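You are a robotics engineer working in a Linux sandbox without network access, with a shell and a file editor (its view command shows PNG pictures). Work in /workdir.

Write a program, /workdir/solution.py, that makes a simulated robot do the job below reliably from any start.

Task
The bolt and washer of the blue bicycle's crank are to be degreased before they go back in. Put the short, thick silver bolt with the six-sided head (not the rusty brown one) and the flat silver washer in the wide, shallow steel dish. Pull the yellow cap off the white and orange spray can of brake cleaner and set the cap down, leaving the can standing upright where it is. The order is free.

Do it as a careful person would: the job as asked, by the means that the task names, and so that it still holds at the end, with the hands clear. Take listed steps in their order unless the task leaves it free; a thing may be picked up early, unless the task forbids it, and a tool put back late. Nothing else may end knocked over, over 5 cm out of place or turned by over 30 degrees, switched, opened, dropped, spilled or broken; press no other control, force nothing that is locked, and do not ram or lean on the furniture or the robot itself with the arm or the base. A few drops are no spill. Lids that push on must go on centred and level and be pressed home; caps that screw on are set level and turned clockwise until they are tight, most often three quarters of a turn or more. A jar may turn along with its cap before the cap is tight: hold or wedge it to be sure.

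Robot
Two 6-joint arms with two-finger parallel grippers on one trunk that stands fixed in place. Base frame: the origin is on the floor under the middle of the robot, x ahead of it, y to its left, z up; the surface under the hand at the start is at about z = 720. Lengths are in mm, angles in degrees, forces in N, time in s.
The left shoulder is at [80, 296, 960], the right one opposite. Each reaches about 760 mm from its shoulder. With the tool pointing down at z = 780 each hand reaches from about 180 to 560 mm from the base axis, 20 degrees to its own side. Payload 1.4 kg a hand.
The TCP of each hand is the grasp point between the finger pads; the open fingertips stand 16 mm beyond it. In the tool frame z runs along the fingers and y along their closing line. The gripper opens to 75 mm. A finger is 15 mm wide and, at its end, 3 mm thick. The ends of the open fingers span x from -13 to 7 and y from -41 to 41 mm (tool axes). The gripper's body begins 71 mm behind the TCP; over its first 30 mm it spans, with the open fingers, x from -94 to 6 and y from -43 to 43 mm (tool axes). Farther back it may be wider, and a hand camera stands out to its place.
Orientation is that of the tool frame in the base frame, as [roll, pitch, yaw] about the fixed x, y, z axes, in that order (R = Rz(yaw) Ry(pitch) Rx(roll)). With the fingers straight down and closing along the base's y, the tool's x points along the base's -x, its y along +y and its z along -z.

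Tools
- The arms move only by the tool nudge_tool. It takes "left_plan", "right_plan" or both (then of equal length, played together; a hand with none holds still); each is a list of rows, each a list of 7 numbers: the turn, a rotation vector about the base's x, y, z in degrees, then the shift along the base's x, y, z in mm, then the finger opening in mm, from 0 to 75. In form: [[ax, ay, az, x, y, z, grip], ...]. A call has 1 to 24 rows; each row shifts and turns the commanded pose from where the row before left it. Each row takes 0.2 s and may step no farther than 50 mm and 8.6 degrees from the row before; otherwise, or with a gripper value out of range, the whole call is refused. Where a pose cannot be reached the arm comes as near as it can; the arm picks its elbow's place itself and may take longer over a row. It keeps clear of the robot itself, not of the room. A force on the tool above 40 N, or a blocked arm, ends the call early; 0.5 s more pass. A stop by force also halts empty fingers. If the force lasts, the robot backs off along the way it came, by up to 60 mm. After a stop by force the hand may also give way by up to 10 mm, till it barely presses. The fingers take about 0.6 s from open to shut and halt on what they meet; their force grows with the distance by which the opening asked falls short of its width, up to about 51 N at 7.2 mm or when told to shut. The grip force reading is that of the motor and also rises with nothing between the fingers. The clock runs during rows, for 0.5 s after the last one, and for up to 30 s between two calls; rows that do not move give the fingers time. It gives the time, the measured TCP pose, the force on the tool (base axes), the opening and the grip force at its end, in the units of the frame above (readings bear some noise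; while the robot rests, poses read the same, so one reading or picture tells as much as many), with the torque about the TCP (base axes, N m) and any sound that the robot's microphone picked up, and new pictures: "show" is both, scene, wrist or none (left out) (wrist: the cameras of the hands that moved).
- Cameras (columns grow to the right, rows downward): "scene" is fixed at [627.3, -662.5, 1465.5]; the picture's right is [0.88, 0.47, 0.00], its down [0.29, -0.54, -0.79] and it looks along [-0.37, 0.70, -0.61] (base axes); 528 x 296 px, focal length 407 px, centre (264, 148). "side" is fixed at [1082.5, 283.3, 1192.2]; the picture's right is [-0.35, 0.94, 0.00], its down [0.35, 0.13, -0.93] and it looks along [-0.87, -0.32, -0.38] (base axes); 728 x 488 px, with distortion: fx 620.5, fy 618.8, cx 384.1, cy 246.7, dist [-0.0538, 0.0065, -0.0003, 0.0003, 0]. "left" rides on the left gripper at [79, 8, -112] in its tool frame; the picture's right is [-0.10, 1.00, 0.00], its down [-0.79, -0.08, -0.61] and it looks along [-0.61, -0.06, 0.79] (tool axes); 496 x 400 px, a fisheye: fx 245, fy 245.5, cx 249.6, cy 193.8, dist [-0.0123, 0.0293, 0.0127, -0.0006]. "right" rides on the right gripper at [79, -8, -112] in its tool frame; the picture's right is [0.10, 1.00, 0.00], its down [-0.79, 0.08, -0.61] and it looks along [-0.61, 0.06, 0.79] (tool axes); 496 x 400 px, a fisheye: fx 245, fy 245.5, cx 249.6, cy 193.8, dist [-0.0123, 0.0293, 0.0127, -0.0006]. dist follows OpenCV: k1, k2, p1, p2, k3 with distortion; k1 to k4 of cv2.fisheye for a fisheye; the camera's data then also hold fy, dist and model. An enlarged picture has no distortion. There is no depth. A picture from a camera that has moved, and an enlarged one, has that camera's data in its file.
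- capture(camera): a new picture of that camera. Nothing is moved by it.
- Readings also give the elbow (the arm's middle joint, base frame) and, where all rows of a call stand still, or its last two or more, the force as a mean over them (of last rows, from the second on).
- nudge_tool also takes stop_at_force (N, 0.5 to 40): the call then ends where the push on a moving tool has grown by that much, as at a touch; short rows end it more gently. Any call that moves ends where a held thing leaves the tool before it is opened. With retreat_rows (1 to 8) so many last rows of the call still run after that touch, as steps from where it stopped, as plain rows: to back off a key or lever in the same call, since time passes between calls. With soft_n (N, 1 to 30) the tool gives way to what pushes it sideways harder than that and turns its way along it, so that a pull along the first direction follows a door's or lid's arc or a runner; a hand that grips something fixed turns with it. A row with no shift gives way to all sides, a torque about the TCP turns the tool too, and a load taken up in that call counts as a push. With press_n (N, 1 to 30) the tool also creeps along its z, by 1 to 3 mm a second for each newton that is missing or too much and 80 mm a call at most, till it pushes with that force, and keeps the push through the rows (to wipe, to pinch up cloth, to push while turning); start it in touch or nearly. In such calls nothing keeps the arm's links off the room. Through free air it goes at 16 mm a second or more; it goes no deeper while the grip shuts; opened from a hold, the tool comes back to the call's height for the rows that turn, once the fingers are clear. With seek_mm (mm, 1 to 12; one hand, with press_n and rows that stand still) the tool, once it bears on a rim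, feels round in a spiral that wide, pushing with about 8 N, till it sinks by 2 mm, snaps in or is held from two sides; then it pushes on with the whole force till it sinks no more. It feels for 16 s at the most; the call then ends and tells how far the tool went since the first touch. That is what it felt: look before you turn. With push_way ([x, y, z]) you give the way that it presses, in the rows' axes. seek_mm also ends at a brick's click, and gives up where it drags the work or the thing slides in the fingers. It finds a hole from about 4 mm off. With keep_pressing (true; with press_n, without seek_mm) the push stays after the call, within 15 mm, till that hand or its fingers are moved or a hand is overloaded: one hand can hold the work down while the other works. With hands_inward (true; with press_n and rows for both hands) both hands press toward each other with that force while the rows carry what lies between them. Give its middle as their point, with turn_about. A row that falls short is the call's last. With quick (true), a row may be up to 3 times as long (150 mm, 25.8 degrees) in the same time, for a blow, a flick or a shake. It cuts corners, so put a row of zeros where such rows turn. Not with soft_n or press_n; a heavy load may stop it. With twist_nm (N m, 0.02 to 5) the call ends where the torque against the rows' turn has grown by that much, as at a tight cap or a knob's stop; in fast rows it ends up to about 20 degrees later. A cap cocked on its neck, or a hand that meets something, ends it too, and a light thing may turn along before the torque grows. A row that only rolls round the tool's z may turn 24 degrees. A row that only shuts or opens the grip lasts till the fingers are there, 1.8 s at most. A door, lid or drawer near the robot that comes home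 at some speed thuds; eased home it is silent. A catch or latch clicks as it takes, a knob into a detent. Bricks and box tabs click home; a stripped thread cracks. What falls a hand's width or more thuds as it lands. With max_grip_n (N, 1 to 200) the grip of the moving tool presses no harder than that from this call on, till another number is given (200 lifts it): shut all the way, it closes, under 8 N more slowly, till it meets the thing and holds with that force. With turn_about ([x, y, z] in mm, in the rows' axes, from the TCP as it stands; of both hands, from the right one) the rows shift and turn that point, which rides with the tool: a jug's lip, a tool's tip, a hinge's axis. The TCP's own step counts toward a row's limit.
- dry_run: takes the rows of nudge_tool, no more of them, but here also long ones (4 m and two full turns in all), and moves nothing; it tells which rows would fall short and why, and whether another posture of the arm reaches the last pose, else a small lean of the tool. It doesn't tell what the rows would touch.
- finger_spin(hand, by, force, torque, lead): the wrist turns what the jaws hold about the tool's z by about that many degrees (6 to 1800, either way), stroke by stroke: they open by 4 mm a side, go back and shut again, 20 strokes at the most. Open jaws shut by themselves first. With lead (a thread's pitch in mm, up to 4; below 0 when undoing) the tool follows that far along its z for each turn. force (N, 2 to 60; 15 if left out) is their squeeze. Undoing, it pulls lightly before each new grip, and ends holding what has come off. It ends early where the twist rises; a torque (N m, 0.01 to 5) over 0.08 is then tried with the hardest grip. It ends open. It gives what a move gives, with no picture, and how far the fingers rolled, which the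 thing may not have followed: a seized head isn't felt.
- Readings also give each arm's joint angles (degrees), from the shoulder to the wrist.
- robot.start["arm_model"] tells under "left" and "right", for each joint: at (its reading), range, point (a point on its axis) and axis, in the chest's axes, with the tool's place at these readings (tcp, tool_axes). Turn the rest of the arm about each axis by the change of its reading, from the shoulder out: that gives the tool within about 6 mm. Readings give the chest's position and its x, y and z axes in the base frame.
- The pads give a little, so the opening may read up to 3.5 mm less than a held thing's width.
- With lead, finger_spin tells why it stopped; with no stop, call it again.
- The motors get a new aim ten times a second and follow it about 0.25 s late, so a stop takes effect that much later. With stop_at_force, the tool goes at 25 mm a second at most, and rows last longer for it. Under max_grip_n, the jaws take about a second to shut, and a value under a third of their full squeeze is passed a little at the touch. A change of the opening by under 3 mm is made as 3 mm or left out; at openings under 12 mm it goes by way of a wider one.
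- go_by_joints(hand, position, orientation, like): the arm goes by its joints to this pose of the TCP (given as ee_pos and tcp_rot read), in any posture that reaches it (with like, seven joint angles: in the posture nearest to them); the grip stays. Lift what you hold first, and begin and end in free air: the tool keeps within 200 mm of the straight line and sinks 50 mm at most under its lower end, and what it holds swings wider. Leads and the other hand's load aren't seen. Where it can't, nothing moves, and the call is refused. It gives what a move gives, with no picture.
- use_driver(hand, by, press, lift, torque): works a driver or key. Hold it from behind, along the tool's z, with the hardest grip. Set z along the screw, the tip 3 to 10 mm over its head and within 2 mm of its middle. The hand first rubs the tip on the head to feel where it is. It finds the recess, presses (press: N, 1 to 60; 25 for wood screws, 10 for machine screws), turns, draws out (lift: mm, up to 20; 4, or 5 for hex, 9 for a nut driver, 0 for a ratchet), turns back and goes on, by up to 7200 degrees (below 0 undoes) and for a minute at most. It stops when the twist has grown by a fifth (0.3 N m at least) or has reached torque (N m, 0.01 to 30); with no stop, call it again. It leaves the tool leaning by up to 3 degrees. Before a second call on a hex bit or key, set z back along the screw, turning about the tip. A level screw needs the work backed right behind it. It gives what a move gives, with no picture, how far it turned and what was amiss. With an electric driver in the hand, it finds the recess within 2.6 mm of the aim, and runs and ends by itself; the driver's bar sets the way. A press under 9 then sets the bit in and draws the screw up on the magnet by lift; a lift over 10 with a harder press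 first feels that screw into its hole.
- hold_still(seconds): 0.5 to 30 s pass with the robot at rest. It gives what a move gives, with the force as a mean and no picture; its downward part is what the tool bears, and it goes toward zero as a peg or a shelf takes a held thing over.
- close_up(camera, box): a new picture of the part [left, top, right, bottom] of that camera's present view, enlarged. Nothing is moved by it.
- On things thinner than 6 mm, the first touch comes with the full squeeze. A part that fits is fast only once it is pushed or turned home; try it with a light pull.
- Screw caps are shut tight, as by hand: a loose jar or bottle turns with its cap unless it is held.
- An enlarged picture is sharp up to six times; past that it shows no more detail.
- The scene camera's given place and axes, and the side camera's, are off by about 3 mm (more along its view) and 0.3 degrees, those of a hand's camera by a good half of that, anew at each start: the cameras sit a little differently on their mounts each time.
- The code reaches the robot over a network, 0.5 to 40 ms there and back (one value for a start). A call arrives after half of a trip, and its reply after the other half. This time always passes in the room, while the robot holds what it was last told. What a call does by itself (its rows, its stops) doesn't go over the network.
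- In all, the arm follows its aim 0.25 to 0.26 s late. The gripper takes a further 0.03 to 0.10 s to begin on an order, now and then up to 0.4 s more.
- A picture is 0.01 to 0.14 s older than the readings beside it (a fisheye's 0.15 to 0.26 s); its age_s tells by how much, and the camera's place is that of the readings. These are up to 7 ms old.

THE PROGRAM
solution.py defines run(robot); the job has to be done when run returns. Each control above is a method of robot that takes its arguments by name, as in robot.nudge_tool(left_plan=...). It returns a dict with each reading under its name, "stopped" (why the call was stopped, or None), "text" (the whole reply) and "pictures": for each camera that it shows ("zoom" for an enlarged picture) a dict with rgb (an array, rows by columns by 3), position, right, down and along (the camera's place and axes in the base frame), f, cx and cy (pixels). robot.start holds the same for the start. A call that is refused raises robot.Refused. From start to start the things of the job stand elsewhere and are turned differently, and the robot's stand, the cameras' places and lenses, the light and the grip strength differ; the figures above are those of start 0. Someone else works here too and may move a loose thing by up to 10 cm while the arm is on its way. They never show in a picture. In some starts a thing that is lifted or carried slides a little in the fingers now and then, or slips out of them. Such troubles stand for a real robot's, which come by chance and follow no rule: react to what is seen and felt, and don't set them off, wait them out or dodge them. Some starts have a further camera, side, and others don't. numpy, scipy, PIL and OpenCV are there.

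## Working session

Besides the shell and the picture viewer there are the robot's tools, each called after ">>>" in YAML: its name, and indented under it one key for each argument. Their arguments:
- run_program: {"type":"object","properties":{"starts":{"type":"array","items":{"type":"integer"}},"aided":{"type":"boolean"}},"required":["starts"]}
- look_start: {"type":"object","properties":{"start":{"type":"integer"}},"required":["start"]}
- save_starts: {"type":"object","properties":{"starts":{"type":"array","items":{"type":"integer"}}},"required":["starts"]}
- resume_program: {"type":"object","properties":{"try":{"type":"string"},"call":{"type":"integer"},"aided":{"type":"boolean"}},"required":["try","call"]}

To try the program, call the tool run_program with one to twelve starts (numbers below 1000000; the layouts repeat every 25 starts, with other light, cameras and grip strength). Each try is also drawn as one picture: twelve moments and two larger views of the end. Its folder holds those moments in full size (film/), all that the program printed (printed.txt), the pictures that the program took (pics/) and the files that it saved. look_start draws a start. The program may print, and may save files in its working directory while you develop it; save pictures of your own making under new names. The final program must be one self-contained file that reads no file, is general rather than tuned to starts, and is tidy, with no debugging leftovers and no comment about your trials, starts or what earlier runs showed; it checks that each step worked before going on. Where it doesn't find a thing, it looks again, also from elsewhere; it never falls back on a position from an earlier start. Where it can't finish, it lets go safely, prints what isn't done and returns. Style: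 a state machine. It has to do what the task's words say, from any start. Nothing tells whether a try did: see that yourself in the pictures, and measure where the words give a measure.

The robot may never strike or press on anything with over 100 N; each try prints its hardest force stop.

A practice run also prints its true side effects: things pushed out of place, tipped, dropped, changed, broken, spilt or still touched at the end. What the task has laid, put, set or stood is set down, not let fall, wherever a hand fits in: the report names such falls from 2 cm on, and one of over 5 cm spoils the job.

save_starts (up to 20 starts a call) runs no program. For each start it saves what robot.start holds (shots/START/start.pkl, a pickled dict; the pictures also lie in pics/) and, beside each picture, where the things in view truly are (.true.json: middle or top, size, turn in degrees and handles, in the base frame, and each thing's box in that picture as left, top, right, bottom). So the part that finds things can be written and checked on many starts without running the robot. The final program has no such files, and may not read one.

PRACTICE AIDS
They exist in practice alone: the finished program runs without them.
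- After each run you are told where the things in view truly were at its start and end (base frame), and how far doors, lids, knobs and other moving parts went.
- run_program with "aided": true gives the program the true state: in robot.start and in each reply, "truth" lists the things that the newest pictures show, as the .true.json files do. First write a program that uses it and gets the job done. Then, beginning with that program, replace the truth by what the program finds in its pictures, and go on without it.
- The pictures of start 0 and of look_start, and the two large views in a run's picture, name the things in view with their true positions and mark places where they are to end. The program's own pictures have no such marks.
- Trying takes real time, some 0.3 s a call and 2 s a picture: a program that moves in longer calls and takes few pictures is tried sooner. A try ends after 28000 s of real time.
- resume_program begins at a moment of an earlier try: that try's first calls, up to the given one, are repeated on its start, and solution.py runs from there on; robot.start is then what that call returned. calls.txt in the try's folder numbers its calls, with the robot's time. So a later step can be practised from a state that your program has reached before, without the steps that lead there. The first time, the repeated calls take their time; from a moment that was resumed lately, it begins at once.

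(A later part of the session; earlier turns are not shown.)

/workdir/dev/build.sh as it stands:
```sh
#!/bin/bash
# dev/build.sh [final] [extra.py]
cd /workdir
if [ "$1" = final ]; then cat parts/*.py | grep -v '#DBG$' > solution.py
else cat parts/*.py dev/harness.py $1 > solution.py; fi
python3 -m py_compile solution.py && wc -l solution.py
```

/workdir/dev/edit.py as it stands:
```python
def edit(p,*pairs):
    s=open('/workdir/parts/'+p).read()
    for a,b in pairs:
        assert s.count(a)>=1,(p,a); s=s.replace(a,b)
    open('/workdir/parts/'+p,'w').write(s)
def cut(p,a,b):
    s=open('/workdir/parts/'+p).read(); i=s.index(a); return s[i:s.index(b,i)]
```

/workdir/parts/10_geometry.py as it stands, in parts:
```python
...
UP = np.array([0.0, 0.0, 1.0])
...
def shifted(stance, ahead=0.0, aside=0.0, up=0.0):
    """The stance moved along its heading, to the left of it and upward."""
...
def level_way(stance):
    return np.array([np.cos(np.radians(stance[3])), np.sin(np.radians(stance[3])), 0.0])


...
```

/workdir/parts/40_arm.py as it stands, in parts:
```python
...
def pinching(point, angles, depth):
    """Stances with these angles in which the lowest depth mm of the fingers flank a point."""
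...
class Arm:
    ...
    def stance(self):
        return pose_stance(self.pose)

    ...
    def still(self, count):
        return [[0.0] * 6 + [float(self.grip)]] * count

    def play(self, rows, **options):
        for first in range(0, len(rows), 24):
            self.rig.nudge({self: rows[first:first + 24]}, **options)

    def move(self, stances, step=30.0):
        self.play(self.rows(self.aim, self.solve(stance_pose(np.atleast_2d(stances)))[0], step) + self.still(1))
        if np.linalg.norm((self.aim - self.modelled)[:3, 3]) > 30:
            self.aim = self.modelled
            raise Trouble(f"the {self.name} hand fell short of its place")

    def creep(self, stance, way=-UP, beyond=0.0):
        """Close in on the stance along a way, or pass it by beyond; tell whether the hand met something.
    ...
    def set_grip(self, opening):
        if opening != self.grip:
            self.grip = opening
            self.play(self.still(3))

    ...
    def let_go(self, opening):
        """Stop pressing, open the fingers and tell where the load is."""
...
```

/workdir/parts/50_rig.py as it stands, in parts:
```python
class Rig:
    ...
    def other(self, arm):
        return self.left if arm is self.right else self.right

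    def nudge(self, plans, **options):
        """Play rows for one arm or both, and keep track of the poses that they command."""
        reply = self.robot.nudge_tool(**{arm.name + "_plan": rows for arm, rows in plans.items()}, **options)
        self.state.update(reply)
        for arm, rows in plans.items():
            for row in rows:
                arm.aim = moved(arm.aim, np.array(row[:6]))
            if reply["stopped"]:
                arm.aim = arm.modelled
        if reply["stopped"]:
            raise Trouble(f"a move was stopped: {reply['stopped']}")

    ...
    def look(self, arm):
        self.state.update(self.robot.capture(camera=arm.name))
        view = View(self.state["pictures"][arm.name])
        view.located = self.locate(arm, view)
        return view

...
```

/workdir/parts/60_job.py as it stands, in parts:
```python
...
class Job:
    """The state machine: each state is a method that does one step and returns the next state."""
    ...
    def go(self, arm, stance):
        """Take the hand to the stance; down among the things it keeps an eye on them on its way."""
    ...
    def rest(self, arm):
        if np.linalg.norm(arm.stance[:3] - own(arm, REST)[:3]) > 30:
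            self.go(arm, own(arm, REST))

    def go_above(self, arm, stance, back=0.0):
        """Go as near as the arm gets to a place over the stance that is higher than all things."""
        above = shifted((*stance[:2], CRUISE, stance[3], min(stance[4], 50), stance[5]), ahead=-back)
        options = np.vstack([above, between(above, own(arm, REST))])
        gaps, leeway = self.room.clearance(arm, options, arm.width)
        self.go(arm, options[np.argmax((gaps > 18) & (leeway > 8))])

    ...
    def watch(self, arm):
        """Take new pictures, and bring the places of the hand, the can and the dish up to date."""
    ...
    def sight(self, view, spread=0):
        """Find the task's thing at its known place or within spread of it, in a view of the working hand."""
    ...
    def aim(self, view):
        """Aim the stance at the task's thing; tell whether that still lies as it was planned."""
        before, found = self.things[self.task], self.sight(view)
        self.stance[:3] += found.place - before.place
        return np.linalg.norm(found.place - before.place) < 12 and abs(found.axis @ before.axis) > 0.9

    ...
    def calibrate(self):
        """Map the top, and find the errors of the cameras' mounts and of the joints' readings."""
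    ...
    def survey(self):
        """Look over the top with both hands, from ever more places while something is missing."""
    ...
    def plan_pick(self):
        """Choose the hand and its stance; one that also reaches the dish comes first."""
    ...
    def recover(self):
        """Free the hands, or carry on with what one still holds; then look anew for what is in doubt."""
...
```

View /workdir/v/show.png

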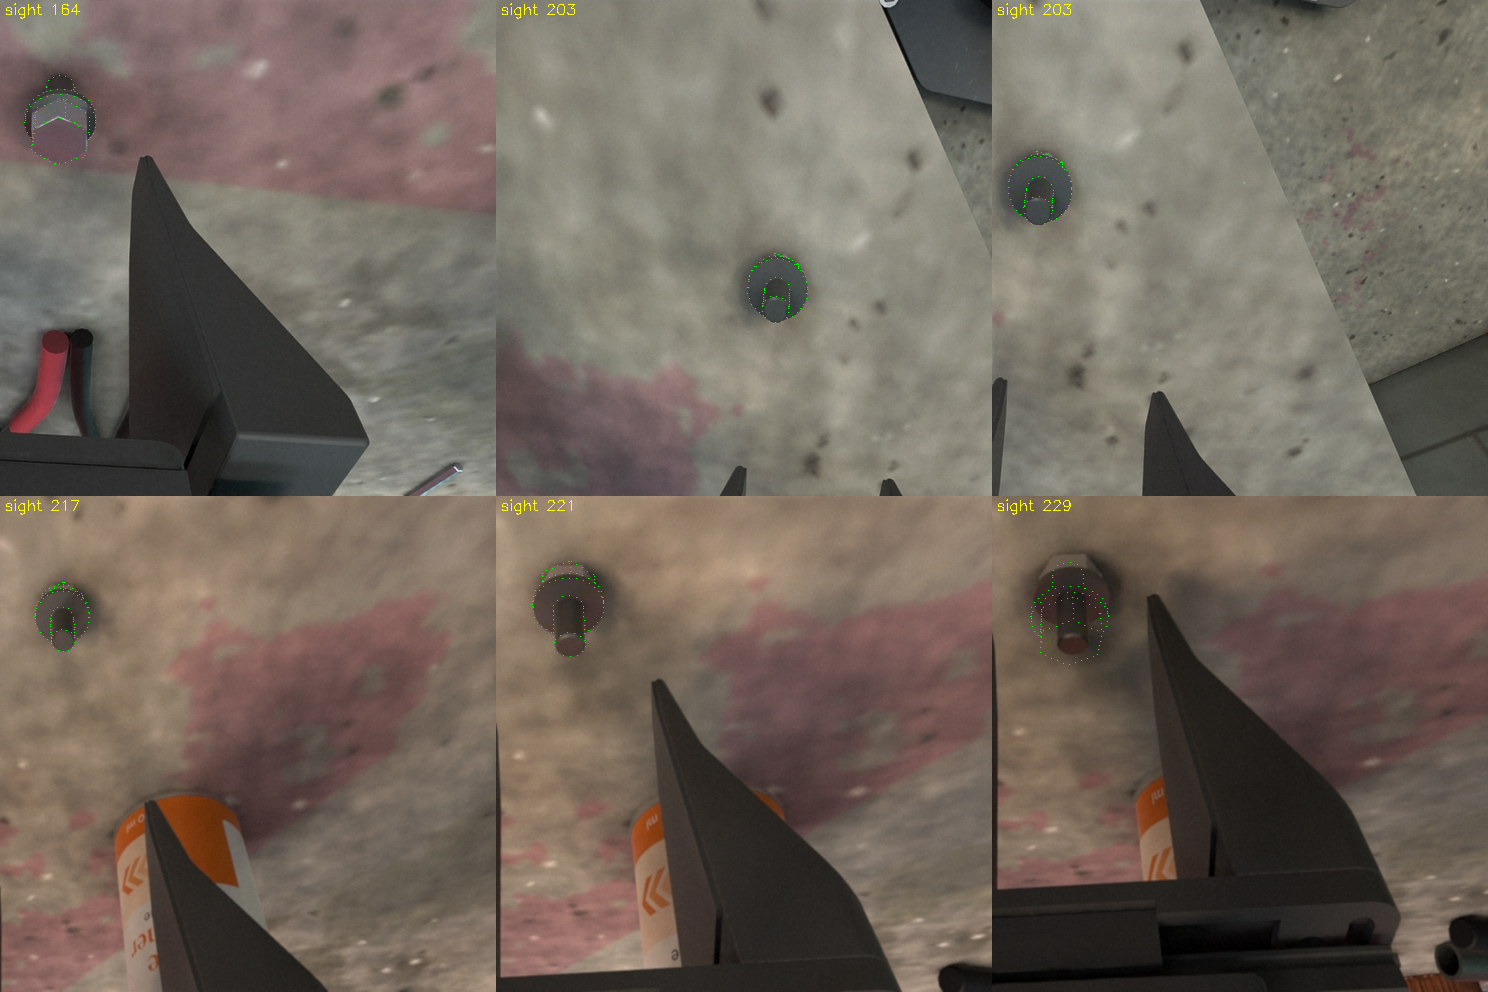

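```bash
cd /workdir && awk '{n=substr($1,2)+0} n>=249 && n<=303' runs/016_start5/trace.txt | grep -v "track" | cut -c1-190
```

```text
[249 248] locate left False [661.09  10.04 881.95] [ 0. -0.  0.] [-0.  0.  0.]
[249 248] aim left False <[672.9 -32.  800. ] fit 0.79> [-2.  0. -8.]
[249 248] creep left [  8.91 -33.11  -6.08] [0.23 0.6  0.04]
[250 249]    nudge left 3 [679.4  -2.5 871.3] F [-4.6  2.7  0.9] w 75.10 g 0.00 
[250 249] creep left [  7.15 -25.42  -2.47] [0.26 0.61 0.04]
[251 250]    nudge left 3 [680.6 -10.5 868.7] F [-9.6  2.9  1.5] w 75.10 g 0.00 
[251 250] creep left [  5.9  -17.41   0.13] [ 0.31  0.51 -0.06]
[252 252]    nudge left 3 [683.9 -16.4 869.9] F [-6.6  2.8  2.2] w 75.10 g 0.00 
[252 252] creep left [  2.53 -11.47  -1.06] [ 0.32  0.59 -0.06]
[253 253]    nudge left 2 [684.7 -20.1 868.5] F [ 1.4 -0.9 -0.8] w 75.10 g 0.00 
[253 253] creep left [ 1.69 -7.77  0.35] [ 0.34  0.54 -0.06]
[254 254]    nudge left 2 [684.3 -22.3 868.2] F [-5.3  2.7  2.5] w 75.10 g 0.10 
[254 254] creep left [ 2.08 -5.56  0.66] [ 0.36  0.48 -0.06]
[255 254]    nudge left 2 [686.  -25.4 869. ] F [-3.1  2.1  1.2] w 75.10 g 0.10 
[255 254] creep left [ 0.33 -2.44 -0.11] [0.35 0.55 0.04]
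[256 255]    nudge left 2 [686.3 -27.8 868.8] F [-2.1  1.   1.6] w 75.10 g 0.10 
[256 255] creep left [ 0.01 -0.02  0.09] [0.36 0.52 0.04]
[257 257]    nudge left 3 [687.7 -26.7 868.7] F [-0.9  1.9  1. ] w 64.40 g 52.90 
[257 257] STATE pull_cap
[258 258]    nudge right 5 [666.3 -46.5 825.2] F [2.7 0.7 3.4] w 65.20 g 52.80 
[259 260]    nudge left 5 [690.8 -26.8 869.4] F [ 1.9 -0.2 -2.9] w 64.40 g 52.80 
[260 261]    nudge right 3 [666.  -47.  824.1] F [-11.9  -2.1   6.8] w 65.20 g 53.00 
[261 262]    nudge left 3 [696.  -28.7 899.3] F [-1.2  0.4 -2. ] w 64.40 g 52.70  heard: pop
[261 262] pulled 4.50 [ 7.2  -2.07 30.55]
[262 265]    nudge left 10 [661.2  19.4 901.3] F [-5.4 -3.5 -2.8] w 64.40 g 52.70 
[262 265] STATE release_can
[263 266]    nudge right 6 [651.9 -24.3 827.4] F [-9.  -1.1  1.9] w 65.20 g 52.80 
[264 268]    nudge right 3 [652.1 -24.3 827.3] F [-4.1 -0.4  0.7] w 75.10 g 0.00 
[265 270]    nudge right 9 [645.1 -87.8 816.6] F [15.   0.3 -4.5] w 75.10 g 0.00 
[265 270] route right 18 0 [[651.0, -81.0, 809.0, 83.0, 78.0, 0.0], [290.0, -400.0, 985.0, -0.0, 5.0, -0.0]]
[266 272]    nudge right 6 [ 573.7 -150.3  847.8] F [ 3.3  0.9 -3.3] w 75.10 g 0.00 
[267 272] locate right True [ 576.77 -141.78  838.32] [ 1.11  3.03 -1.67] [ 0.03 -0.13  0.16]
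[269 274]    nudge right 6 [ 502.2 -218.7  889. ] F [ 4.1  0.3 -0.9] w 75.10 g 0.00 
[270 274] locate right True [ 504.96 -210.1   880.36] [0.94 0.73 0.75] [-0.06 -0.02  0.3 ]
[272 277]    nudge right 6 [ 423.9 -286.6  924.5] F [ 3.5 -0.6  0. ] w 75.10 g 0.10 
[273 277] locate right True [ 426.89 -277.87  916.77] [ 0.06  0.39 -0.24] [ 0.15 -0.05  0.21]
[275 280]    nudge right 10 [ 285.7 -408.7  989. ] F [-4.9  3.5 -3.5] w 75.10 g 0.20 
[275 280] STATE carry
[276 280] locate left False [650.76  39.82 915.07] [0. 0. 0.] [ 0.  0. -0.]
[277 280] destination [533.88 -15.46 765.57 -36.57  50.     0.  ]
[277 280] route left 18 500 [[651.0, 40.0, 915.0, -71.0, 85.0, -0.0], [645.0, 60.0, 931.0, -72.0, 82.0, -0.0], [616.0, 96.0, 902.0, -58.0, 68.0, -0.0], [534.0, -15.0, 811.0, -37.0, 50.0, 0.0
[278 283]    nudge left 6 [627.9  94.8 885.2] F [-1.4  0.5 -1.8] w 64.40 g 53.40 
[279 283] locate left True [619.61  99.93 896.12] [3.56 2.47 3.07] [-0.41 -0.31  0.67]
[281 285]    nudge left 6 [570.4  24.5 830.7] F [-0.2  0.   0.2] w 64.40 g 52.80 
[282 285] locate left True [564.03  26.58 840.04] [-1.35  0.62 -0.68] [ 0.36  0.23 -0.39]
[284 287]    nudge left 4 [538.9 -14.4 805.1] F [-4.   3.7  0.9] w 64.40 g 52.90 
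[285 287] locate left True [533.6  -13.81 812.6 ] [-0.04  0.3  -0.12] [ 0.01 -0.02 -0.13]
[286 287] STATE set_down
[286 287] creep left [  0.28  -1.65 -47.02] [0.18 0.27 0.16]
[287 289]    nudge left 3 [537.9 -14.7 796.7] F [-3.4  2.3  2.2] w 64.40 g 52.90 
[287 289] creep left [  1.15  -1.41 -38.51] [-0.16 -0.23  0.13]
[288 290]    nudge left 3 [538.4 -15.3 788.8] F [-3.   3.2  1.8] w 64.40 g 53.30 
[288 290] creep left [  0.61  -0.94 -30.63] [-0.15 -0.23  0.13]
[289 291]    nudge left 3 [538.9 -16.2 780.6] F [-2.7  2.4  1. ] w 64.40 g 53.40 
[289 291] creep left [  0.06  -0.16 -22.45] [-0.15 -0.23  0.13]
[290 292]    nudge left 3 [539.  -16.5 773.5] F [-3.2  2.7  1.6] w 64.40 g 52.70 
[290 292] creep left [ -0.09   0.03 -15.37] [-0.15 -0.23  0.13]
[291 293]    nudge left 3 [539.1 -16.8 768.3] F [-3.1  3.   1.9] w 64.40 g 52.80 
[291 293] creep left [ -0.22   0.25 -10.18] [-0.15 -0.23  0.13]
[292 294]    nudge left 2 [540.2 -17.5 766.9] F [-1.1  1.9  2.1] w 64.40 g 52.80 
[292 294] creep left [-1.27  0.89 -8.87] [0.06 0.11 0.06]
[293 295]    nudge left 2 [540.8 -17.5 765.1] F [-0.4  0.8  2.1] w 64.40 g 52.30 
[293 295] creep left [-1.86  0.83 -7.12] [0.19 0.27 0.16]
[294 296]    nudge left 2 [540.7 -18.  763.8] F [0.6 1.1 1.3] w 64.40 g 53.10 
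[294 296] creep left [-1.73  1.3  -5.86] [0.28 0.46 0.09]
[295 297]    nudge left 2 [540.8 -18.  761.8] F [ 1.  -1.4  2.8] w 64.40 g 52.60 
[295 297] creep left [-1.81  1.25 -3.91] [0.41 0.61 0.1 ]
[296 298]    nudge left 2 [541.1 -18.1 761.5] F [1.2 0.1 3.1] w 64.40 g 53.20 
[296 298] creep left [-2.05  1.31 -3.7 ] [0.62 0.95 0.03]
[297 299]    nudge left 2 [541.3 -17.8 761.3] F [-0.1  0.1  2.7] w 64.40 g 52.60 
[297 299] creep left [-2.24  0.99 -3.53] [0.69 1.03 0.03]
[298 300]    nudge left 2 [541.2 -17.9 761.1] F [-0.9  0.8  3.9] w 64.40 g 52.60 
[298 300] creep left [-2.12  1.07 -3.36] [0.8  1.06 0.11]
[298 300] down [ 2.12 -1.07  3.36 -0.11  1.33 -0.01]
[299 301]    nudge left 3 [541.6 -18.4 761.4] F [-3.8  3.   1.1] w 64.40 g 53.10 
[300 302]    nudge left 3 [541.9 -17.9 761.5] F [0.2 1.1 0.9] w 75.10 g 0.10 
[301 304]    nudge left 9 [539.8 -14.4 824.8] F [ 0.5  0.  -2.9] w 75.10 g 0.00 
[301 304] STATE check_cap
[301 304] route left 18 0 [[534.0, -14.0, 832.0, -36.0, 51.0, -0.0], [460.0, 73.0, 950.0, -32.0, 14.0, 0.0]]
[302 306]    nudge left 6 [488.7  42.3 897.4] F [ 6.  -3.7  0.4] w 75.10 g 0.10 
[303 306] locate left True [484.74  38.69 897.87] [-1.   -1.03 -1.68] [-0.04  0.   -0.27]
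```

```bash
cd /workdir && python3 - <<'E'
exec(open('dev/edit.py').read())
edit('50_rig.py',
('''            if reply["stopped"]:
                arm.aim = arm.modelled
        if reply["stopped"]:
''','''        if reply["stopped"]:
            for arm in self.arms:
                arm.aim = arm.modelled
'''))
E
cat > dev/e7.py <<'E'
class Exp(Job):
    def missing(self): return [n for n in Job.missing(self) if n!="bolt"]
def MAIN(robot):
    J=Exp(robot); J.calibrate(); J.survey(); J.task="washer"; J.plan_pick(); arm=J.arm
    rng=np.random.default_rng(int(abs(robot.start["left_ee_pos"][0])*10))
    trials=[(t,o) for t in (10,30,45) for o in (-5,-2.5,0,2.5,5)]; rng.shuffle(trials)
    force=float(rng.choice([200,8])); heading=J.stance[3]
    arm.set_grip(38.0); J.go_above(arm,J.stance); J.watch(arm)
    for tilt,off in trials:
        try:
            th=J.things["washer"]
            J.stance=pinching(th.place-UP,np.array([[heading,tilt,0.]]),2.0)[0]
            J.go(arm,shifted(J.stance,up=32)); J.aim(J.rig.look(arm))
            arm.creep(shifted(J.stance,up=14)); J.aim(J.rig.look(arm))
            arm.creep(shifted(J.stance,ahead=off),beyond=8.0)
            before=J.things["washer"].place; e=arm.stance-J.stance; way=level_way(J.stance); side=np.cross(UP,way)
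            arm.grip=0.0; arm.play(arm.still(8),max_grip_n=force); w=arm.width
            e2=arm.stance-J.stance
            arm.move(shifted(arm.stance,up=6),8.0); arm.play(arm.still(3)); w2=arm.width
            arm.creep(shifted(J.stance,ahead=off),beyond=3.0)
            arm.let_go(38.0); arm.move(shifted(arm.stance,up=60),10.0)
            d=J.sight(J.rig.look(arm),55).place-before
            print("F%d tilt %2d off %4.1f: ahead %4.1f side %4.1f z %4.1f | shut ahead %4.1f w %4.1f %4.1f | washer moved %5.1f %5.1f"%(force,tilt,off,e[:3]@way,e[:3]@side,e[2],e2[:3]@way,w,w2,d@way,d@side))
        except Trouble as t:
            print(tilt,off,t, "w",arm.width)
            try:
                J.recover(); J.survey(); J.task="washer"; J.tries["washer"]=0; J.plan_pick(); arm=J.arm; heading=J.stance[3]
                J.rest(J.rig.other(arm)); arm.set_grip(38.0); J.go_above(arm,J.stance); J.watch(arm)
            except Exception as t: print("gave up",t); return
E
dev/build.sh dev/e7.py
```

```text
1751 solution.py
```

>>> run_program:
  starts: [23,2,10,12]
  aided: true

```text
start 23: the program ran to its end; ended at 653 s after 825 calls; force stops 3, the hardest at 40 N; side effects: none; picture: runs/017_start23/film.png
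truly, at the start (base frame, mm): crank bolt middle [463.0, -279.0, 732.0], turned 71.0 degrees; parts dish middle [429.0, 279.0, 741.0], turned 6.0 degrees; 22 mm washer middle [455.0, 143.0, 721.0], turned 119.0 degrees; brake cleaner can middle [447.0, -82.0, 801.0], turned -103.0 degrees; open tin middle [330.0, -540.0, 757.0], turned -90.0 degrees; lid middle [447.0, -82.0, 873.0], turned -103.0 degrees; pedal middle [413.0, -691.0, 730.0], turned -10.0 degrees; pedal platform middle [410.0, -704.0, 730.0], turned to 0.0 degrees (shut 0.0, open 360.0)
truly, at the end (base frame, mm): crank bolt middle [463.0, -279.0, 732.0], turned 71.0 degrees; parts dish middle [429.0, 279.0, 741.0], turned 6.0 degrees; 22 mm washer middle [458.0, 130.0, 721.0], turned 99.0 degrees; brake cleaner can middle [447.0, -82.0, 801.0], turned -103.0 degrees; screwdriver middle [708.0, 160.0, 728.0], turned -152.0 degrees; lid middle [447.0, -82.0, 873.0], turned -103.0 degrees; open tin middle [330.0, -540.0, 757.0], turned -90.0 degrees; steel pin middle [729.0, 1.0, 723.0], turned -177.0 degrees; 10 mm spanner middle [780.0, 78.0, 723.0], turned 152.0 degrees; crank dust cap middle [800.0, 100.0, 724.0], turned -90.0 degrees; crank dust cap middle [792.0, 34.0, 724.0], turned -90.0 degrees; pedal middle [413.0, -691.0, 730.0], turned -10.0 degrees; 15 mm spanner middle [796.0, 347.0, 724.0], turned 165.0 degrees; pedal platform middle [410.0, -704.0, 730.0], turned to 0.0 degrees (shut 0.0, open 360.0); pliers handle middle [677.0, -214.0, 725.0], turned to 0.0 degrees (shut 0.0, open 28.0); rusty bolt middle [863.0, 51.0, 726.0], turned -90.0 degrees
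truly, parts that move: pedal platform turns from 0 (shut) to 360 (open) degrees: 0 at the start, 0 to 0 on the way, 0 at the end; pliers handle turns from 0 (shut) to 28 (open) degrees: 0 at the start, 0 to 0 on the way, 0 at the end; pliers handle turns from 0 (shut) to 28 (open) degrees: 0 at the start, 0 to 0 on the way, 0 at the end; pliers handle turns from 0 (shut) to 28 (open) degrees: 0 at the start, 0 to 0 on the way, 0 at the end
F200 tilt 45 off -2.5: ahead -2.8 side -0.2 z -0.3 | shut ahead  0.4 w 17.9 17.9 | washer moved   5.2  -0.1
F200 tilt 10 off -5.0: ahead -5.3 side -0.0 z -0.8 | shut ahead -3.1 w 17.9 17.9 | washer moved   2.3  -0.4
45 2.5 a move was stopped: stopped in row 1 (left hand): the force on the tool passed its limit at 40 N (the readings are from after the stop); the commanded pose is now the measured one w 30.4
F200 tilt 30 off -5.0: ahead -4.5 side  0.5 z -0.7 | shut ahead  0.3 w 17.9 17.9 | washer moved   3.1  -1.3
F200 tilt 10 off  2.5: ahead  1.5 side -0.1 z -0.9 | shut ahead  3.9 w 17.9 17.9 | washer moved  -0.7  -0.3
30 2.5 a move was stopped: stopped in row 2 (left hand): the held thing left the tool; the commanded pose is now the measured one w 0.0
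45 -5 a move was stopped: stopped in row 1 (left hand): the force on the tool passed its limit at 40 N (the readings are from after the stop); the commanded pose is now the measured one w 31.9
45 5 a move was stopped: stopped in row 1 (left hand): the force on the tool passed its limit at 40 N (the readings are from after the stop); the commanded pose is now the measured one w 10.3
F200 tilt 30 off -2.5: ahead -2.7 side -0.1 z -0.3 | shut ahead  0.0 w 17.9 17.9 | washer moved   0.5  -2.4
F200 tilt 10 off  0.0: ahead -0.5 side -0.2 z -0.5 | shut ahead  1.5 w 17.9 17.9 | washer moved   0.1  -1.3
F200 tilt 10 off -2.5: ahead -3.0 side  0.0 z -0.9 | shut ahead -2.5 w 17.9 17.9 | washer moved  -0.5  -1.9
F200 tilt 30 off  5.0: ahead  4.7 side -0.5 z -0.5 | shut ahead  9.2 w 17.9 17.9 | washer moved   2.2  -1.3
F200 tilt 10 off  5.0: ahead  4.2 side -0.1 z -0.6 | shut ahead  5.8 w 17.9 17.9 | washer moved  -0.8  -1.2
F200 tilt 45 off  0.0: ahead  0.5 side -0.1 z -0.5 | shut ahead  4.4 w 17.9 17.9 | washer moved   1.2  -0.8
F200 tilt 30 off  0.0: ahead  1.4 side -0.2 z -0.7 | shut ahead  4.1 w 17.9 17.9 | washer moved   0.5  -1.1
calls 825, robot time 652, real 773, cpu 129

start 2: the program ran to its end; ended at 501 s after 567 calls; force stops 0; side effects: none; picture: runs/017_start2/film.png
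truly, at the start (base frame, mm): crank bolt middle [359.0, -163.0, 732.0], turned -7.0 degrees; parts dish middle [378.0, 261.0, 741.0], turned -8.0 degrees; 22 mm washer middle [415.0, 37.0, 721.0], turned 6.0 degrees; brake cleaner can middle [416.0, -100.0, 801.0], turned 93.0 degrees; lid middle [416.0, -100.0, 873.0], turned 93.0 degrees; screwdriver middle [658.0, 160.0, 728.0], turned -152.0 degrees; pliers handle middle [627.0, -214.0, 725.0], turned to 0.0 degrees (shut 0.0, open 28.0); pliers handle middle [618.0, -270.0, 726.0], turned to 0.0 degrees (shut 0.0, open 28.0); black pliers middle [625.0, -225.0, 725.0], turned 10.0 degrees; 13 mm spanner middle [591.0, -340.0, 723.0], turned -177.0 degrees; red pliers middle [623.0, -292.0, 726.0], turned 2.0 degrees
truly, at the end (base frame, mm): crank bolt middle [359.0, -163.0, 732.0], turned -7.0 degrees; parts dish middle [378.0, 261.0, 741.0], turned -8.0 degrees; 22 mm washer middle [481.0, 16.0, 721.0], turned 27.0 degrees; brake cleaner can middle [416.0, -100.0, 801.0], turned 93.0 degrees; lid middle [416.0, -100.0, 873.0], turned 93.0 degrees; screwdriver middle [658.0, 160.0, 728.0], turned -152.0 degrees; steel pin middle [679.0, 1.0, 723.0], turned -177.0 degrees; 10 mm spanner middle [730.0, 78.0, 723.0], turned 152.0 degrees; crank dust cap middle [742.0, 34.0, 724.0], turned -90.0 degrees; pliers handle middle [627.0, -214.0, 725.0], turned to 0.0 degrees (shut 0.0, open 28.0); crank dust cap middle [750.0, 100.0, 724.0], turned -90.0 degrees; black pliers middle [625.0, -225.0, 725.0], turned 10.0 degrees; socket wrench middle [753.0, -72.0, 730.0], turned -168.0 degrees; open tin middle [280.0, -540.0, 757.0], turned -90.0 degrees; pliers handle middle [618.0, -270.0, 726.0], turned to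 0.0 degrees (shut 0.0, open 28.0); rusty bolt middle [813.0, 51.0, 726.0], turned -90.0 degrees
truly, parts that move: pliers handle turns from 0 (shut) to 28 (open) degrees: 0 at the start, 0 to 0 on the way, 0 at the end; pliers handle turns from 0 (shut) to 28 (open) degrees: 0 at the start, 0 to 0 on the way, 0 at the end
F200 tilt 10 off -5.0: ahead -5.5 side -0.3 z -2.1 | shut ahead -1.3 w  0.0  0.0 | washer moved   2.2  -2.3
F200 tilt 10 off  5.0: ahead  5.1 side -0.3 z -1.8 | shut ahead  8.8 w 17.9 17.9 | washer moved  -2.7   1.0
F200 tilt 10 off  0.0: ahead -1.8 side -0.1 z -1.9 | shut ahead  0.1 w 17.9 17.9 | washer moved   1.4   2.1
F200 tilt 30 off -5.0: ahead -5.6 side  0.0 z -1.5 | shut ahead  0.4 w 17.9 17.9 | washer moved   4.6   1.9
F200 tilt 10 off  2.5: ahead  2.4 side -0.4 z -1.6 | shut ahead  4.2 w 17.9 17.9 | washer moved   0.6   0.5
F200 tilt 30 off  0.0: ahead -0.1 side  0.0 z -1.2 | shut ahead  1.7 w 17.9 17.9 | washer moved   1.3   1.0
F200 tilt 45 off -2.5: ahead -3.4 side -0.2 z -0.9 | shut ahead  2.7 w 17.9 17.9 | washer moved   6.3   4.2
F200 tilt 45 off -5.0: ahead -5.8 side  0.0 z -0.8 | shut ahead -0.5 w  0.0  0.0 | washer moved  36.8   7.5
F200 tilt 10 off -2.5: ahead -2.6 side -0.1 z -2.0 | shut ahead -2.2 w 17.9 17.9 | washer moved   4.3   0.2
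F200 tilt 45 off  2.5: ahead  2.3 side -0.1 z -0.8 | shut ahead  8.8 w 17.5 17.5 | washer moved   2.2   1.7
F200 tilt 45 off  5.0: ahead  6.0 side  0.2 z -0.8 | shut ahead 10.0 w 17.9 17.9 | washer moved   3.9   1.4
F200 tilt 30 off -2.5: ahead -3.5 side -0.3 z -1.5 | shut ahead  1.2 w 17.9 17.9 | washer moved   0.4  -1.2
F200 tilt 45 off  0.0: ahead  1.0 side  0.2 z -0.7 | shut ahead  4.2 w 17.9 17.9 | washer moved  -0.7   3.0
F200 tilt 30 off  5.0: ahead  4.0 side  0.0 z -1.2 | shut ahead 10.4 w 17.9 17.9 | washer moved   2.6   0.5
F200 tilt 30 off  2.5: ahead  4.7 side  0.3 z -1.2 | shut ahead  4.7 w 17.9 17.9 | washer moved  -2.9   1.9
calls 567, robot time 500, real 531, cpu 54

start 10: the program ran to its end; ended at 515 s after 564 calls; force stops 0; side effects: none; picture: runs/017_start10/film.png
truly, at the start (base frame, mm): crank bolt middle [560.0, -112.0, 732.0], turned 152.0 degrees; parts dish middle [512.0, 266.0, 741.0], turned -111.0 degrees; 22 mm washer middle [435.0, 70.0, 721.0], turned -154.0 degrees; brake cleaner can middle [479.0, -102.0, 801.0], turned 86.0 degrees; open tin middle [330.0, -490.0, 757.0], turned -90.0 degrees; lid middle [479.0, -102.0, 873.0], turned 86.0 degrees; pedal middle [413.0, -641.0, 730.0], turned -10.0 degrees; pedal platform middle [410.0, -654.0, 730.0], turned to 0.0 degrees (shut 0.0, open 360.0)
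truly, at the end (base frame, mm): crank bolt middle [560.0, -112.0, 732.0], turned 152.0 degrees; parts dish middle [512.0, 266.0, 741.0], turned -111.0 degrees; 22 mm washer middle [427.0, 83.0, 721.0], turned 149.0 degrees; brake cleaner can middle [479.0, -102.0, 801.0], turned 86.0 degrees; lid middle [479.0, -102.0, 873.0], turned 86.0 degrees; screwdriver middle [708.0, 210.0, 728.0], turned -152.0 degrees; open tin middle [330.0, -490.0, 757.0], turned -90.0 degrees; steel pin middle [729.0, 51.0, 723.0], turned -177.0 degrees; 10 mm spanner middle [780.0, 128.0, 723.0], turned 152.0 degrees; pliers handle middle [677.0, -164.0, 725.0], turned to 0.0 degrees (shut 0.0, open 28.0); black pliers middle [675.0, -175.0, 725.0], turned 10.0 degrees; crank dust cap middle [792.0, 84.0, 724.0], turned -90.0 degrees; crank dust cap middle [800.0, 150.0, 724.0], turned -90.0 degrees; pliers handle middle [668.0, -220.0, 726.0], turned to 0.0 degrees (shut 0.0, open 28.0); 13 mm spanner middle [641.0, -290.0, 723.0], turned -177.0 degrees; pedal middle [413.0, -641.0, 730.0], turned -10.0 degrees
truly, parts that move: pedal platform turns from 0 (shut) to 360 (open) degrees: 0 at the start, 0 to 0 on the way, 0 at the end; pliers handle turns from 0 (shut) to 28 (open) degrees: 0 at the start, 0 to 0 on the way, 0 at the end; pliers handle turns from 0 (shut) to 28 (open) degrees: 0 at the start, 0 to 0 on the way, 0 at the end; pliers handle turns from 0 (shut) to 28 (open) degrees: 0 at the start, 0 to 0 on the way, 0 at the end
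F8 tilt 45 off  5.0: ahead  6.4 side  0.1 z -1.0 | shut ahead 11.1 w  0.0  0.0 | washer moved  -7.3   1.2
F8 tilt 45 off  2.5: ahead  6.2 side -0.4 z -0.7 | shut ahead  6.9 w  0.0  0.0 | washer moved  -8.4  -0.0
F8 tilt 30 off  2.5: ahead  0.4 side  0.4 z -1.1 | shut ahead 10.9 w  0.0  0.0 | washer moved  -9.9  -1.4
F8 tilt 30 off -2.5: ahead -2.0 side  0.1 z -1.2 | shut ahead  2.2 w  0.0  0.0 | washer moved  15.8   0.3
F8 tilt 45 off  0.0: ahead  2.2 side -0.3 z -1.0 | shut ahead  4.1 w 18.4 18.4 | washer moved  -2.6   1.2
F8 tilt 10 off -2.5: ahead -2.4 side -0.0 z -1.5 | shut ahead -0.9 w 18.4 18.4 | washer moved  -1.3   2.0
F8 tilt 30 off  5.0: ahead  5.0 side -0.5 z -0.8 | shut ahead  9.9 w  0.0  0.0 | washer moved  -8.5   2.3
F8 tilt 10 off  5.0: ahead  7.8 side  0.2 z -1.8 | shut ahead  8.4 w 18.8 18.8 | washer moved  -3.1   0.4
F8 tilt 30 off -5.0: ahead -6.3 side -0.6 z -1.5 | shut ahead  2.1 w 18.4 18.4 | washer moved   3.5   1.2
F8 tilt 10 off -5.0: ahead -5.1 side  0.1 z -1.9 | shut ahead  0.1 w 18.4 18.4 | washer moved  -0.1   0.9
F8 tilt 10 off  0.0: ahead -1.2 side -0.7 z -1.7 | shut ahead  1.5 w 18.8 18.8 | washer moved   2.4   1.5
F8 tilt 10 off  2.5: ahead  3.5 side  0.2 z -1.0 | shut ahead  4.8 w 18.4 18.4 | washer moved  -0.6   0.1
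F8 tilt 30 off  0.0: ahead -2.0 side  0.1 z -1.1 | shut ahead  8.2 w 18.4 18.4 | washer moved   2.0  -0.2
F8 tilt 45 off -2.5: ahead -1.1 side  0.4 z -0.7 | shut ahead  1.9 w 18.4 18.4 | washer moved  -2.9  -1.3
F8 tilt 45 off -5.0: ahead -6.0 side -0.2 z -1.0 | shut ahead  2.8 w 18.4 18.4 | washer moved  -1.4   0.1
calls 564, robot time 515, real 519, cpu 54

start 12: the program ran to its end; ended at 549 s after 636 calls; force stops 1, the hardest at 40 N; side effects: none; picture: runs/017_start12/film.png
truly, at the start (base frame, mm): crank bolt middle [536.0, -292.0, 732.0], turned -145.0 degrees; parts dish middle [440.0, 258.0, 741.0], turned 148.0 degrees; 22 mm washer middle [396.0, 20.0, 721.0], turned 57.0 degrees; brake cleaner can middle [614.0, 28.0, 801.0], turned -120.0 degrees; open tin middle [330.0, -540.0, 757.0], turned -90.0 degrees; pedal middle [413.0, -691.0, 730.0], turned -10.0 degrees; pedal platform middle [410.0, -704.0, 730.0], turned to 0.0 degrees (shut 0.0, open 360.0); lid middle [614.0, 28.0, 873.0], turned -120.0 degrees
truly, at the end (base frame, mm): crank bolt middle [536.0, -292.0, 732.0], turned -145.0 degrees; parts dish middle [440.0, 258.0, 741.0], turned 148.0 degrees; 22 mm washer middle [379.0, 42.0, 721.0], turned 20.0 degrees; brake cleaner can middle [614.0, 28.0, 801.0], turned -120.0 degrees; lid middle [614.0, 28.0, 873.0], turned -120.0 degrees; open tin middle [330.0, -540.0, 757.0], turned -90.0 degrees; screwdriver middle [708.0, 160.0, 728.0], turned -152.0 degrees; steel pin middle [729.0, 1.0, 723.0], turned -177.0 degrees; pliers handle middle [677.0, -214.0, 725.0], turned to 0.0 degrees (shut 0.0, open 28.0); pedal middle [413.0, -691.0, 730.0], turned -10.0 degrees; 10 mm spanner middle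 [780.0, 78.0, 723.0], turned 152.0 degrees; black pliers middle [675.0, -225.0, 725.0], turned 10.0 degrees; crank dust cap middle [792.0, 34.0, 724.0], turned -90.0 degrees; pedal platform middle [410.0, -704.0, 730.0], turned to 0.0 degrees (shut 0.0, open 360.0); pliers handle middle [668.0, -270.0, 726.0], turned to 0.0 degrees (shut 0.0, open 28.0); crank dust cap middle [800.0, 100.0, 724.0], turned -90.0 degrees
truly, parts that move: pedal platform turns from 0 (shut) to 360 (open) degrees: 0 at the start, 0 to 0 on the way, 0 at the end; pliers handle turns from 0 (shut) to 28 (open) degrees: 0 at the start, 0 to 0 on the way, 0 at the end; pliers handle turns from 0 (shut) to 28 (open) degrees: 0 at the start, 0 to 0 on the way, 0 at the end; pliers handle turns from 0 (shut) to 28 (open) degrees: 0 at the start, 0 to 0 on the way, 0 at the end
F8 tilt 45 off  5.0: ahead  5.3 side -0.2 z -0.8 | shut ahead 10.5 w  0.0  0.0 | washer moved  -7.6   0.4
F8 tilt 45 off -5.0: ahead -4.5 side  0.3 z -1.1 | shut ahead -3.0 w  0.0  0.0 | washer moved  12.0  -1.9
F8 tilt 45 off  2.5: ahead  2.8 side  0.1 z -1.1 | shut ahead  7.7 w  0.0  0.0 | washer moved  -9.5  -1.2
F8 tilt 30 off  0.0: ahead -1.4 side  0.2 z -1.2 | shut ahead  9.1 w  0.0  0.0 | washer moved -27.4   2.0
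45 -2.5 a move was stopped: stopped in row 1 (left hand): the force on the tool passed its limit at 40 N (the readings are from after the stop); the commanded pose is now the measured one w 34.9
F8 tilt 10 off  2.5: ahead  1.6 side  0.0 z -1.4 | shut ahead  3.2 w 18.6 18.6 | washer moved  -1.5  -0.7
F8 tilt 10 off -2.5: ahead -2.6 side -0.2 z -2.7 | shut ahead -1.7 w 18.6 18.6 | washer moved   1.8   1.0
F8 tilt 30 off  2.5: ahead  2.0 side -0.3 z -1.0 | shut ahead  9.3 w 18.4 18.4 | washer moved   2.0   0.7
F8 tilt 30 off -2.5: ahead -1.8 side -0.3 z -1.4 | shut ahead  2.1 w 18.4 18.4 | washer moved   0.7   1.6
F8 tilt 10 off  0.0: ahead -0.2 side  0.3 z -1.7 | shut ahead  1.0 w 18.6 18.6 | washer moved   2.0   0.7
F8 tilt 10 off  5.0: ahead  5.0 side  0.2 z -1.4 | shut ahead  7.1 w 18.6 18.6 | washer moved  -1.3   1.0
F8 tilt 30 off -5.0: ahead -5.8 side -0.0 z -1.8 | shut ahead  0.9 w 18.7 18.7 | washer moved   1.8   1.5
F8 tilt 45 off  0.0: ahead -0.6 side -0.0 z -0.9 | shut ahead  5.4 w 18.6 18.6 | washer moved  -1.3   1.0
F8 tilt 10 off -5.0: ahead -4.9 side -0.1 z -1.5 | shut ahead -3.3 w 18.6 18.6 | washer moved   1.1  -0.1
F8 tilt 30 off  5.0: ahead  4.5 side -0.1 z -1.4 | shut ahead 13.6 w  0.0  0.0 | washer moved  -5.2  -0.7
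calls 636, robot time 548, real 582, cpu 77
```

```bash
cd /workdir && sed -i 's/for t in (10,30,45) for o in (-5,-2.5,0,2.5,5)/for t in (20,30,45) for o in (-5,-2.5,0,2.5,5)/; s/            arm.grip=0.0; arm.play/            arm.strain(arm.joints,-1.5*UP); e1=arm.stance-J.stance; e[2]=e1[2]-e[2]\n            arm.grip=0.0; arm.play/; s/rng.choice(\[200,8\])/rng.choice([200,14])/' dev/e7.py && dev/build.sh dev/e7.py
```

```text
1752 solution.py
```

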